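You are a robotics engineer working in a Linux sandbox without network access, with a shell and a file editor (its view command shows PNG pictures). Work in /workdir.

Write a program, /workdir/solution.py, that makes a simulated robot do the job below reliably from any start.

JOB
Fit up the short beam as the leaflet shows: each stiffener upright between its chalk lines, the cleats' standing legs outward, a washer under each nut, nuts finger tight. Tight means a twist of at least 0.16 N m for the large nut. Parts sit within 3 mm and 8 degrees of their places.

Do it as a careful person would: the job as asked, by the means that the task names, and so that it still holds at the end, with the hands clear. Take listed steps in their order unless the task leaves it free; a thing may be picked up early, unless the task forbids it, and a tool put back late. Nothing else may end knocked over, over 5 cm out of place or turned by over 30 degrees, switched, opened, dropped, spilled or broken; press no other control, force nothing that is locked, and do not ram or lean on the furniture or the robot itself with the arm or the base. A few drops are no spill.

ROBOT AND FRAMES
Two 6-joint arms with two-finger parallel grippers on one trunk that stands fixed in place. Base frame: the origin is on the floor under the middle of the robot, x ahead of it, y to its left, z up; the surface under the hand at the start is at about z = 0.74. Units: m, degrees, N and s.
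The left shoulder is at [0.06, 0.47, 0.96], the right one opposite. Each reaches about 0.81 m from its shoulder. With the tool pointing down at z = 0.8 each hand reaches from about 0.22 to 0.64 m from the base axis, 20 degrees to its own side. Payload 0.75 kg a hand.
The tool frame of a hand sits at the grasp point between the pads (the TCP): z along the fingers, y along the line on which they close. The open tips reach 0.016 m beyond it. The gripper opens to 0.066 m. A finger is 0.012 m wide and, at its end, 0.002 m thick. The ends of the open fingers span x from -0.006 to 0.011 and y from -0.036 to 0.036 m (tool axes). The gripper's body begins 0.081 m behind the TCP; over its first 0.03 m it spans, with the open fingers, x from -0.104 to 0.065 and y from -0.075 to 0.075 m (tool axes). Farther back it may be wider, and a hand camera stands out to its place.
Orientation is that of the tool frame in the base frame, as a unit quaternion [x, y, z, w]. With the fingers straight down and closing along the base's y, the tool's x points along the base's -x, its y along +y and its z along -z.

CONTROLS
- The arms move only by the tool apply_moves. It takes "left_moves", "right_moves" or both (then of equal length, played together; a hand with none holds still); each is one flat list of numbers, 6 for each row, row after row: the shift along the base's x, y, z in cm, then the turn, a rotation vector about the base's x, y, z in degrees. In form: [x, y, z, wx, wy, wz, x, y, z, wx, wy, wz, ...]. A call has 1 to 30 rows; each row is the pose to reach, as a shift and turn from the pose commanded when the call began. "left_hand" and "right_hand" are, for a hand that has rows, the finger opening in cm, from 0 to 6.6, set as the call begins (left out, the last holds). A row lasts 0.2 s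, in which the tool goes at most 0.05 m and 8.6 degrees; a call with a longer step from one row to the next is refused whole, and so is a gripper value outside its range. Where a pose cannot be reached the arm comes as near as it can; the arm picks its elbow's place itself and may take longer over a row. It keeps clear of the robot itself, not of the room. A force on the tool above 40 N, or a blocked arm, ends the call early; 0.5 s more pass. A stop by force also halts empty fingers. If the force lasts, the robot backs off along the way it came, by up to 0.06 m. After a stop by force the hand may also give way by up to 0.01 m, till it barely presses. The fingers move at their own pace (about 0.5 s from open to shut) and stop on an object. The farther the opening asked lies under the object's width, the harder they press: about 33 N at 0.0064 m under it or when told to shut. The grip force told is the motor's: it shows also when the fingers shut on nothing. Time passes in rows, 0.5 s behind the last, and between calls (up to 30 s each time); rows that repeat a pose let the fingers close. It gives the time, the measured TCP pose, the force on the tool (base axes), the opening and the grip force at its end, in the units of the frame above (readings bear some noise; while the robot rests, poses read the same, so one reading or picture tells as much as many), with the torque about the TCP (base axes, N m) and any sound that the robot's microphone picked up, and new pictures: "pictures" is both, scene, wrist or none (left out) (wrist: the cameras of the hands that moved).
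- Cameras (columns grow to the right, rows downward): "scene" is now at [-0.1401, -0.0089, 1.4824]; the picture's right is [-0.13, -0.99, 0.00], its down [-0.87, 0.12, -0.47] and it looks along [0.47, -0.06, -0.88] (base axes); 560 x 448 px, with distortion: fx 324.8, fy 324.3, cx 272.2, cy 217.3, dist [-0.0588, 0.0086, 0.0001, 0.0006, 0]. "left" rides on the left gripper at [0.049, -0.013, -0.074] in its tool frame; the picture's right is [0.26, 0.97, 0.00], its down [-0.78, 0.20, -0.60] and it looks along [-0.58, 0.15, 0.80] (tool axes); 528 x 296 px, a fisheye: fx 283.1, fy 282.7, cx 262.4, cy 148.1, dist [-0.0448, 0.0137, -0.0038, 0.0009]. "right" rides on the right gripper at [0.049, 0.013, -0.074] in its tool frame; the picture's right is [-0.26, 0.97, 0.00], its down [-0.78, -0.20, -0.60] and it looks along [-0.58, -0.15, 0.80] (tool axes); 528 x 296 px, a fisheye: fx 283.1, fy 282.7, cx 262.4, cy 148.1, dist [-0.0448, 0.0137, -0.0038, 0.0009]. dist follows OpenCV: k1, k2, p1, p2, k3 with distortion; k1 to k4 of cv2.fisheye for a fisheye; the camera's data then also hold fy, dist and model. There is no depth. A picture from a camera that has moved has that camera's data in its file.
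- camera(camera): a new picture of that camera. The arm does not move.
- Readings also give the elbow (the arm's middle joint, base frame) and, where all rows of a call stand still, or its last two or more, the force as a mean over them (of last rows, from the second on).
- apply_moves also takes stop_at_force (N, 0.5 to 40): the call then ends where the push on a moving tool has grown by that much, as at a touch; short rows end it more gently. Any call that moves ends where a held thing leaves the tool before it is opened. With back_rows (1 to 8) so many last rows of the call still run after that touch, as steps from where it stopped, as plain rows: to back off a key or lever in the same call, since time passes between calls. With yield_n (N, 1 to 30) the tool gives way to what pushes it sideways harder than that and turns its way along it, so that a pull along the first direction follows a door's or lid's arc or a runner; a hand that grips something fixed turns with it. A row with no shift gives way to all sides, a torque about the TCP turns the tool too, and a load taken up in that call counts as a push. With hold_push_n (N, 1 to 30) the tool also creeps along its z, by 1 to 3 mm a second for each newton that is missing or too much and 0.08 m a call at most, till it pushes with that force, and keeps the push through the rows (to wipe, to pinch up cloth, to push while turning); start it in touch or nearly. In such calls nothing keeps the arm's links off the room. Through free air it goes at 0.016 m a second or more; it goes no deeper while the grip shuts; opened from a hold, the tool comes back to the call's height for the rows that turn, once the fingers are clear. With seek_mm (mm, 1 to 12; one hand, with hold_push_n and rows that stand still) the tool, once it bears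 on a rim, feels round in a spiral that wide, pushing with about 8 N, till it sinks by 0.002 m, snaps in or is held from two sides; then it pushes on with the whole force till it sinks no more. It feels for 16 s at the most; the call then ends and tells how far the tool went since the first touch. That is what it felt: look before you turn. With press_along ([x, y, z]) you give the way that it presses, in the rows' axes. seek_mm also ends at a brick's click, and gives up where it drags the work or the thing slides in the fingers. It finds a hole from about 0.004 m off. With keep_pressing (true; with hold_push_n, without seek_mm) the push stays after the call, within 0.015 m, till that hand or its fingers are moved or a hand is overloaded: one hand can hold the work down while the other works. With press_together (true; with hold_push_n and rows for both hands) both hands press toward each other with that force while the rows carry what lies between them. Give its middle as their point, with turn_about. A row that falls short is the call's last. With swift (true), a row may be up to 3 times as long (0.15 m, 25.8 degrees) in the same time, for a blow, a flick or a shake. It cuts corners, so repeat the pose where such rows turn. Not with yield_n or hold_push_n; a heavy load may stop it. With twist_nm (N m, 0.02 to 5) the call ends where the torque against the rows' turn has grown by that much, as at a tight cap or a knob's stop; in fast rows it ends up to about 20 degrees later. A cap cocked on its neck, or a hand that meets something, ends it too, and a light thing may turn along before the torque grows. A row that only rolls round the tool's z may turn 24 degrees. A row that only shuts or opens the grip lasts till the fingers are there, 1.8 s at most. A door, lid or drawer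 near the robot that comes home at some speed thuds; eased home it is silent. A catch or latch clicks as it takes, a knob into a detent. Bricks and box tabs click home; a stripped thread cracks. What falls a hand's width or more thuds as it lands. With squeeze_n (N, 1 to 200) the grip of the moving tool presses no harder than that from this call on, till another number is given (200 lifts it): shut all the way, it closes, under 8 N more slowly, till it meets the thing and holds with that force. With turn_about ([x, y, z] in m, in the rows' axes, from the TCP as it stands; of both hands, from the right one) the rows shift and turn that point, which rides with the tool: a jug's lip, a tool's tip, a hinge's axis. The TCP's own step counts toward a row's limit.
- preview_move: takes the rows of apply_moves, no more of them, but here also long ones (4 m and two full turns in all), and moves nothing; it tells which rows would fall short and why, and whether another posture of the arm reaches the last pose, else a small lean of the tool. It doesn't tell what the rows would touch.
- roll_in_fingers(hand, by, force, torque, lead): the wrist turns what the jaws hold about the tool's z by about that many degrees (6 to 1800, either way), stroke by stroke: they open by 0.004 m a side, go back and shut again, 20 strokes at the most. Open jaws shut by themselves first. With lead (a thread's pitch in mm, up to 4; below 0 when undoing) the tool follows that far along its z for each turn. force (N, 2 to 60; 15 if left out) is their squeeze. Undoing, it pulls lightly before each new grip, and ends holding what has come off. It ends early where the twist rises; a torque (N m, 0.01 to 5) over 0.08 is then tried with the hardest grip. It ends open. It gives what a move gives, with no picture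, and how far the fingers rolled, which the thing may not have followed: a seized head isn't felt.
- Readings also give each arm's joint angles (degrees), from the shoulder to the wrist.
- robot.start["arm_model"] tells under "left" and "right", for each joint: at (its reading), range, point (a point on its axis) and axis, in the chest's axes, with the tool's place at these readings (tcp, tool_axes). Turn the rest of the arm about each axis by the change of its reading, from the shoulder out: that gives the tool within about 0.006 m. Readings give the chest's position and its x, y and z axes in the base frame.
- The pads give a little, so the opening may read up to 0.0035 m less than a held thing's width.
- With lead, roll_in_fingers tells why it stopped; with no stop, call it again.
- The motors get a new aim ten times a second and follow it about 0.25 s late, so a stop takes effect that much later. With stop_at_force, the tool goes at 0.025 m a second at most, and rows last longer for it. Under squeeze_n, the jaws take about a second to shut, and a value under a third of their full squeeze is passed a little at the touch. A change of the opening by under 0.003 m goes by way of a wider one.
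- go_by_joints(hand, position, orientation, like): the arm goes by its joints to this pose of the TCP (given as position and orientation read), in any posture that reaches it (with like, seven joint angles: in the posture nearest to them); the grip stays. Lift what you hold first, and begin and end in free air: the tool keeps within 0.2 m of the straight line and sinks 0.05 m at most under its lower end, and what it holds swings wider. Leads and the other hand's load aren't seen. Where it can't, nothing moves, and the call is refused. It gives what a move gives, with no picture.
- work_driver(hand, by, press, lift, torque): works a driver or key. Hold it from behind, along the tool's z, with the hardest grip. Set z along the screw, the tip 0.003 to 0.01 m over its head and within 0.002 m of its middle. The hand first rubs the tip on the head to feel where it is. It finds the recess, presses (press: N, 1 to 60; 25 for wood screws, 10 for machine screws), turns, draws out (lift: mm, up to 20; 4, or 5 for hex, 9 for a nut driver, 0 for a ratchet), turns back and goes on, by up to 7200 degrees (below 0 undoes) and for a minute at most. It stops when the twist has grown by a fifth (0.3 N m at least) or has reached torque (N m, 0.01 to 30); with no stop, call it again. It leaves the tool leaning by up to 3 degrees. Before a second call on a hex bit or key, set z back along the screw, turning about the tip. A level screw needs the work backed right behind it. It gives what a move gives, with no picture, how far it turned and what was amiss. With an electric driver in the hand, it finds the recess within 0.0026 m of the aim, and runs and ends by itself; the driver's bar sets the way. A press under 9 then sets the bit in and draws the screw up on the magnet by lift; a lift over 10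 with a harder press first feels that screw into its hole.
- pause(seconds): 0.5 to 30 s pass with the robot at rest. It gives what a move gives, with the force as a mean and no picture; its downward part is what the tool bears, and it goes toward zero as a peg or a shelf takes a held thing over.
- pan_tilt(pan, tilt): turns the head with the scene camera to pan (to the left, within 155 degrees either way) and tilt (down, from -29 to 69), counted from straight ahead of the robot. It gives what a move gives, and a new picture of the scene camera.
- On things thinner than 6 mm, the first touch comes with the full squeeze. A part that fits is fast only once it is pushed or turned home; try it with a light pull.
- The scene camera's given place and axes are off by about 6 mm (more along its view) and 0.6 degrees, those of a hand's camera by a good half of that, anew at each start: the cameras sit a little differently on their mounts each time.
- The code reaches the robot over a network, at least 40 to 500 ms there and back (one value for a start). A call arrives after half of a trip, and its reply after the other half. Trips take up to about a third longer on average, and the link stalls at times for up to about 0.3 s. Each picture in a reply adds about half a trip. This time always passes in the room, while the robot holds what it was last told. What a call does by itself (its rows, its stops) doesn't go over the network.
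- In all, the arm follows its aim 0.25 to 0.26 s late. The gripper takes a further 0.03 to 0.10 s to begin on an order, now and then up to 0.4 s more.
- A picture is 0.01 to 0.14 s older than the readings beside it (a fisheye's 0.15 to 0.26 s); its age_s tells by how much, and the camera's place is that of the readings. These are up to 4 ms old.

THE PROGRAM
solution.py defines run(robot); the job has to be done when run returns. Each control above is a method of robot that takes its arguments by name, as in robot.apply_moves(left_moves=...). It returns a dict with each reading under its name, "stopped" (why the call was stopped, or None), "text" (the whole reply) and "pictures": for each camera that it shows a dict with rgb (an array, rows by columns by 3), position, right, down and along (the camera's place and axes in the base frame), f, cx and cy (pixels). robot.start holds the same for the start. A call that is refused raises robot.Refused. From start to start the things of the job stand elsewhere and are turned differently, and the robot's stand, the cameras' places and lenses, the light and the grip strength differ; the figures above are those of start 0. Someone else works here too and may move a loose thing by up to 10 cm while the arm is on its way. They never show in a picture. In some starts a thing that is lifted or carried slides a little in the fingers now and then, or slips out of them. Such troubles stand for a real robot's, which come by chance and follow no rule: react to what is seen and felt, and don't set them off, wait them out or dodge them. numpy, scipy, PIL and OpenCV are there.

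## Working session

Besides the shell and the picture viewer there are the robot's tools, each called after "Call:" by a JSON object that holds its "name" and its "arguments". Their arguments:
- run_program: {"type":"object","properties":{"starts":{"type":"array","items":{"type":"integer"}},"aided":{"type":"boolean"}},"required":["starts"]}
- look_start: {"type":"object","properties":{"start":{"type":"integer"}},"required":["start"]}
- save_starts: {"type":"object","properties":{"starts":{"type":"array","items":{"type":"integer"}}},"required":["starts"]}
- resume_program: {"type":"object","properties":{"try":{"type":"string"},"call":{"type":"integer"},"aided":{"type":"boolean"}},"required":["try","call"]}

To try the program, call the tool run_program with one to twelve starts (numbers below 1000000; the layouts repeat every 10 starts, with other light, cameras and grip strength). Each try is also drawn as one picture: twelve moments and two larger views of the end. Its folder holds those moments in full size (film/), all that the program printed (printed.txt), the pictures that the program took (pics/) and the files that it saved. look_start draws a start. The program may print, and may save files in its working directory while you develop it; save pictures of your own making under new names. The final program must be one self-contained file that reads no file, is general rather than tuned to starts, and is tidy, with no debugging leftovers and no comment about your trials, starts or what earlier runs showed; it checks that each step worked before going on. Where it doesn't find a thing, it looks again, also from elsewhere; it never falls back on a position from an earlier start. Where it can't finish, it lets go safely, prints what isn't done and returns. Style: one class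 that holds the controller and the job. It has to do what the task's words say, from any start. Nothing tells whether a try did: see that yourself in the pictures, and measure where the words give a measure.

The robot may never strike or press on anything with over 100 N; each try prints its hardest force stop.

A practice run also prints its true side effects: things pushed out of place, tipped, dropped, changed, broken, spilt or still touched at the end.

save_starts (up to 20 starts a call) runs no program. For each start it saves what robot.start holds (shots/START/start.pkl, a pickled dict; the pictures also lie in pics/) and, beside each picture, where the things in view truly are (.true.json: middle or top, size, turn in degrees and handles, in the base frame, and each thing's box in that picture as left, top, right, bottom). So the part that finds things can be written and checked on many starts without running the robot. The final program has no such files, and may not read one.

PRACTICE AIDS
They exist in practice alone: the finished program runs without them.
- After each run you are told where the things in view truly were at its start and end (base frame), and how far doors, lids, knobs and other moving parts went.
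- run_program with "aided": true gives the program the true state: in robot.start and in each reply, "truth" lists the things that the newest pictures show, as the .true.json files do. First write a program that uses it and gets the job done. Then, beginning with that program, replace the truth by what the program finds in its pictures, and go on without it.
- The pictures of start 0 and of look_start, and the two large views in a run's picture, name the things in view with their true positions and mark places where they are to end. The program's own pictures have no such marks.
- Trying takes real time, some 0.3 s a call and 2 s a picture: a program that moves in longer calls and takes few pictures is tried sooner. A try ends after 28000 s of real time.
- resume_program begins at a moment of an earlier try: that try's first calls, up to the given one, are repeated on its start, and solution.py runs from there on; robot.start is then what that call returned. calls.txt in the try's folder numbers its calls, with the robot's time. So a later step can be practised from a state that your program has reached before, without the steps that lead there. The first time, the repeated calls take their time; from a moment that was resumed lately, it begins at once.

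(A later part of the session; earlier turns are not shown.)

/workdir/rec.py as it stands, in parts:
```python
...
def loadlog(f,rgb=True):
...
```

```bash
cd /workdir && python3 - <<'E'
from rec import loadlog
seen=set()
import glob
for f in sorted(glob.glob('runs/00*/log.pkl')):
    for n,kw,r in loadlog(f,False):
        if r and (r.get('stopped') or any('reach' in k for k in r)):
            key=str(r.get('stopped'))[:25]
            if key in seen: continue
            seen.add(key); print(f,n,{k:v for k,v in kw.items() if 'moves' not in k}); print([l for l in r['text'].split('\n') if not any(w in l for w in('joint','elbow','chest','orientation','_position','_moment','_force','width','head'))]); print([k for k in r if ' ' in k and 'joint' not in k])
E
grep -n "" runs/005_start0/printed.txt | sed -n '20,70p' | cut -c1-210
```

```text
20:stud [ 416.8 -200.9  818.7]
21:27 above [ 416.5 -200.9  843.7] err [-0.2  0.  -0.6] [-0.   0.  -0.1] true [0.416, -0.2, 0.833] y0.0 t0 F [4.9, 2.2, -1.4] Mz 0.0 w 0.0231 32.1 
22:[ 0.2  0.1  0.1 -0.3  0.1 -0.4]
23:28 above [ 417.  -201.   844.4] err [ 0.2 -0.1  0.1] [ 0.  -0.1  0. ] F [1.5, 0.6, -2.6] Mz 0.01 w 0.0231 33.8 
24:29 press [ 416.2 -201.9  841.2] err [-0.6 -0.9 -0.1] [-0.1  0.  -0.3] true [0.416, -0.201, 0.831] y-1.0 t0 F [1.7, 0.1, 1.1] Mz 0.01 w 0.0231 33.7 
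25:30 press [ 417.1 -200.9  840. ] err [0.4 0.  1.7] [ 0.1 -0.2  0.2] true [0.417, -0.201, 0.83] y0.0 t0 F [-2.8, -2.0, 0.7] Mz -0.04 w 0.0231 32.7 
26:31 press [ 416.8 -201.5  835.9] err [ 0.  -0.6  0.6] [ 0.1 -0.2 -0.2] true [0.417, -0.2, 0.826] y-1.0 t1 F [2.4, 1.7, 1.9] Mz 0.03 w 0.0231 32.8 
27:32 press [ 417.4 -201.3  834.2] err [ 0.6 -0.4  1.9] [ 0.  -0.1  0.2] true [0.417, -0.2, 0.824] y0.0 t0 F [-6.2, -7.0, 3.6] Mz 0.0 w 0.0231 32.8 
28:33 press [ 417.4 -201.5  834.1] err [ 0.7 -0.5  4.8] [ 0.1 -0.3 -0.2] true [0.417, -0.2, 0.824] y-1.0 t0 F [-0.2, -1.0, 16.2] Mz -0.01 w 0.0231 32.9 
29:34 press [ 417.5 -201.4  834. ] err [ 0.8 -0.4  7.7] [ 0.1 -0.3 -0.1] true [0.417, -0.2, 0.824] y-1.0 t0 F [-2.5, -3.1, 20.8] Mz -0.02 w 0.0231 32.8 
30:35 press [ 417.4 -201.5  833.5] err [ 0.7 -0.5 10.2] [ 0.2 -0.4 -0.1] true [0.417, -0.2, 0.824] y-1.0 t0 F [-4.7, -4.8, 21.1] Mz -0.04 w 0.0231 32.6 
31:36 turn [ 417.  -200.9  832.7] err [0.2 0.  9.4] [ 0.2 -0.6  0.4] true [0.417, -0.2, 0.824] y-30.0 t0 F [-3.1, -4.8, 20.4] Mz 0.08 w 0.0231 32.4 
32:37 turn [ 416.9 -200.6  832.3] err [0.1 0.4 9.1] [ 0.4 -0.3 -0.3] true [0.417, -0.2, 0.824] y-61.0 t0 F [-12.1, -8.5, 15.4] Mz 0.04 w 0.0231 33.2 
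33:38 turn [ 417.  -200.4  832. ] err [0.2 0.5 8.7] [ 0.2 -0.4  0.3] true [0.417, -0.2, 0.823] y-90.0 t0 F [-8.8, -6.9, 16.7] Mz 0.02 w 0.0231 32.7 
34:39 turn [ 417.1 -200.3  831.7] err [0.3 0.6 8.5] [ 0.4 -0.4 -0.2] true [0.417, -0.2, 0.823] y-121.0 t0 F [-2.8, -1.6, 16.5] Mz 0.03 w 0.0231 33.4 
35:40 turn [ 417.3 -200.1  831.5] err [0.5 0.9 8.2] [ 0.4 -0.5 -0.1] true [0.417, -0.2, 0.823] y-151.0 t0 F [-3.9, -1.2, 14.6] Mz 0.02 w 0.0231 33.5 
36:41 turn [ 417.5 -199.5  831.2] err [0.7 1.4 8. ] [ 0.4 -0.4 -0.1] true [0.417, -0.2, 0.823] y179.0 t0 F [-9.6, -7.0, 12.2] Mz 0.06 w 0.0231 33.3 
37:time_s: 93.6
38:left_position: [0.2816, 0.356, 1.0002]
39:left_orientation: [0.009, 1.0, 0.019, 0.012]
40:left_force: [0.4, -0.2, 0.1]
41:left_mean force: [0.62, -0.19, -0.37]
42:left_moment: [-0.01, 0.0, 0.03]
43:left_grip_width: 0.0661
44:left_finger_force: 0.0
45:left_joint angles: [29.3, -19.7, 0.0, 121.7, -2.6, 77.8, 28.7]
46:left_elbow: [0.0194, 0.4902, 1.2625]
47:right_position: [0.4167, -0.2009, 0.8331]
48:right_orientation: [0.732, 0.681, 0.006, -0.022]
49:right_force: [-9.6, -7.0, 12.2]
50:right_mean force: [-9.86, -5.81, 12.02]
51:right_moment: [-0.1, 0.02, 0.06]
52:right_grip_width: 0.0231
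53:right_finger_force: 33.3
54:right_joint angles: [35.8, 28.1, 0.0, 95.0, 3.1, 56.5, 128.1]
55:right_elbow: [0.2173, -0.3572, 1.195]
56:right joints allow a turn about the tool's z of: [40.0, -300.0]
57:chest position: [-0.0003, -0.0001, 0.9599]
58:chest axes: [[1.0, 0.0, 0.0004], [0.0, 1.0, 0.0001], [-0.0004, -0.0001, 1.0]]
59:head pan, tilt: [-7.5, 61.7]
60:42 open [ 418.3 -200.6  825.3] err [1.5 0.4 2.1] [ 0.2 -0.2 -0.2] true [0.417, -0.2, 0.823] y179.0 t0 F [-3.3, -2.1, 1.1] Mz 0.04 w 0.0341 0.1 
61:44 back [ 418.4 -200.8  828.3] err [ 1.6  0.2 -3.4] [  0.5  -0.8 131.9] true [0.417, -0.2, 0.823] y179.0 t0 F [0.4, 2.0, -1.9] Mz 0.02 w 0.0341 0.0 
62:time_s: 183.8
63:left_position: [0.2815, 0.3562, 1.001]
64:left_orientation: [0.009, 1.0, 0.018, 0.013]
65:left_force: [-0.2, 0.3, 0.1]
66:left_mean force: [0.07, 0.06, -0.16]
67:left_moment: [-0.05, -0.02, 0.01]
68:left_grip_width: 0.0661
69:left_finger_force: 0.0
70:left_joint angles: [29.3, -19.8, 0.0, 121.7, -2.6, 77.8, 28.7]Traceback (most recent call last):
  File "<stdin>", line 5, in <module>
  File "/workdir/rec.py", line 19, in loadlog
    try: n,kw,r=pickle.load(fh)
         ^^^^^^
ValueError: too many values to unpack (expected 3)
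```

```bash
cd /workdir && python3 - <<'E'
from rec import loadlog
seen=set()
import glob
for f in sorted(glob.glob('runs/00*/log.pkl')):
    try: L=loadlog(f,False)
    except Exception: continue
    for n,kw,r in L:
        if r and (r.get('stopped') or any('reach' in k for k in r)):
            key=str(r.get('stopped'))[:25]
            if key in seen: continue
            seen.add(key); print(f,n,{k:v for k,v in kw.items() if 'moves' not in k},'STOPPED:',r['stopped']); print([l for l in r['text'].split('\n') if not any(w in l[:24] for w in('joint','elbow','chest','orientation','_position','_moment','_force','width','head'))])
E
```

```text
runs/005_start0/log.pkl apply_moves {} STOPPED: None
['time_s: 97.7', 'right hand out of reach, approached as far as the arm can: row 10 (row 10: joint 6 at its end (1 is at the shoulder); short by 0.001 m and 6.0 degrees)']
runs/006_start0/log.pkl apply_moves {} STOPPED: stopped in row 18 (left hand): the force on the tool passed its limit at 47 N (the readings are from after the stop); the commanded pose is now the measured one
['time_s: 148.4', 'stops so far: 1, the hardest at 47 N', 'stopped in row 18 (left hand): the force on the tool passed its limit at 47 N (the readings are from after the stop); the commanded pose is now the measured one']
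runs/006_start0/log.pkl apply_moves {'pictures': 'wrist'} STOPPED: stopped in row 7 (right hand): the arm was blocked; the commanded pose is now the measured one
['time_s: 294.0', 'left_mean force: [1.69, -0.75, -0.47]', 'right_mean force: [13.14, 5.76, -32.75]', 'stops so far: 2, the hardest at 47 N', 'stopped in row 7 (right hand): the arm was blocked; the commanded pose is now the measured one']
runs/006_start0/log.pkl apply_moves {} STOPPED: stopped in row 12 (right hand): the arm was blocked; the commanded pose is now the measured one
['time_s: 299.1', 'stops so far: 4, the hardest at 47 N', 'stopped in row 12 (right hand): the arm was blocked; the commanded pose is now the measured one']
runs/006_start0/log.pkl apply_moves {'pictures': 'wrist'} STOPPED: stopped in row 8 (right hand): the force on the tool passed its limit at 40 N (the readings are from after the stop); the commanded pose is now the measured one
['time_s: 301.2', 'stops so far: 5, the hardest at 47 N', 'stopped in row 8 (right hand): the force on the tool passed its limit at 40 N (the readings are from after the stop); the commanded pose is now the measured one']
runs/006_start0/log.pkl apply_moves {} STOPPED: stopped in row 2 (right hand): the held thing left the tool; the commanded pose is now the measured one
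['time_s: 306.1', 'stops so far: 5, the hardest at 47 N', 'stopped in row 2 (right hand): the held thing left the tool; the commanded pose is now the measured one']
```

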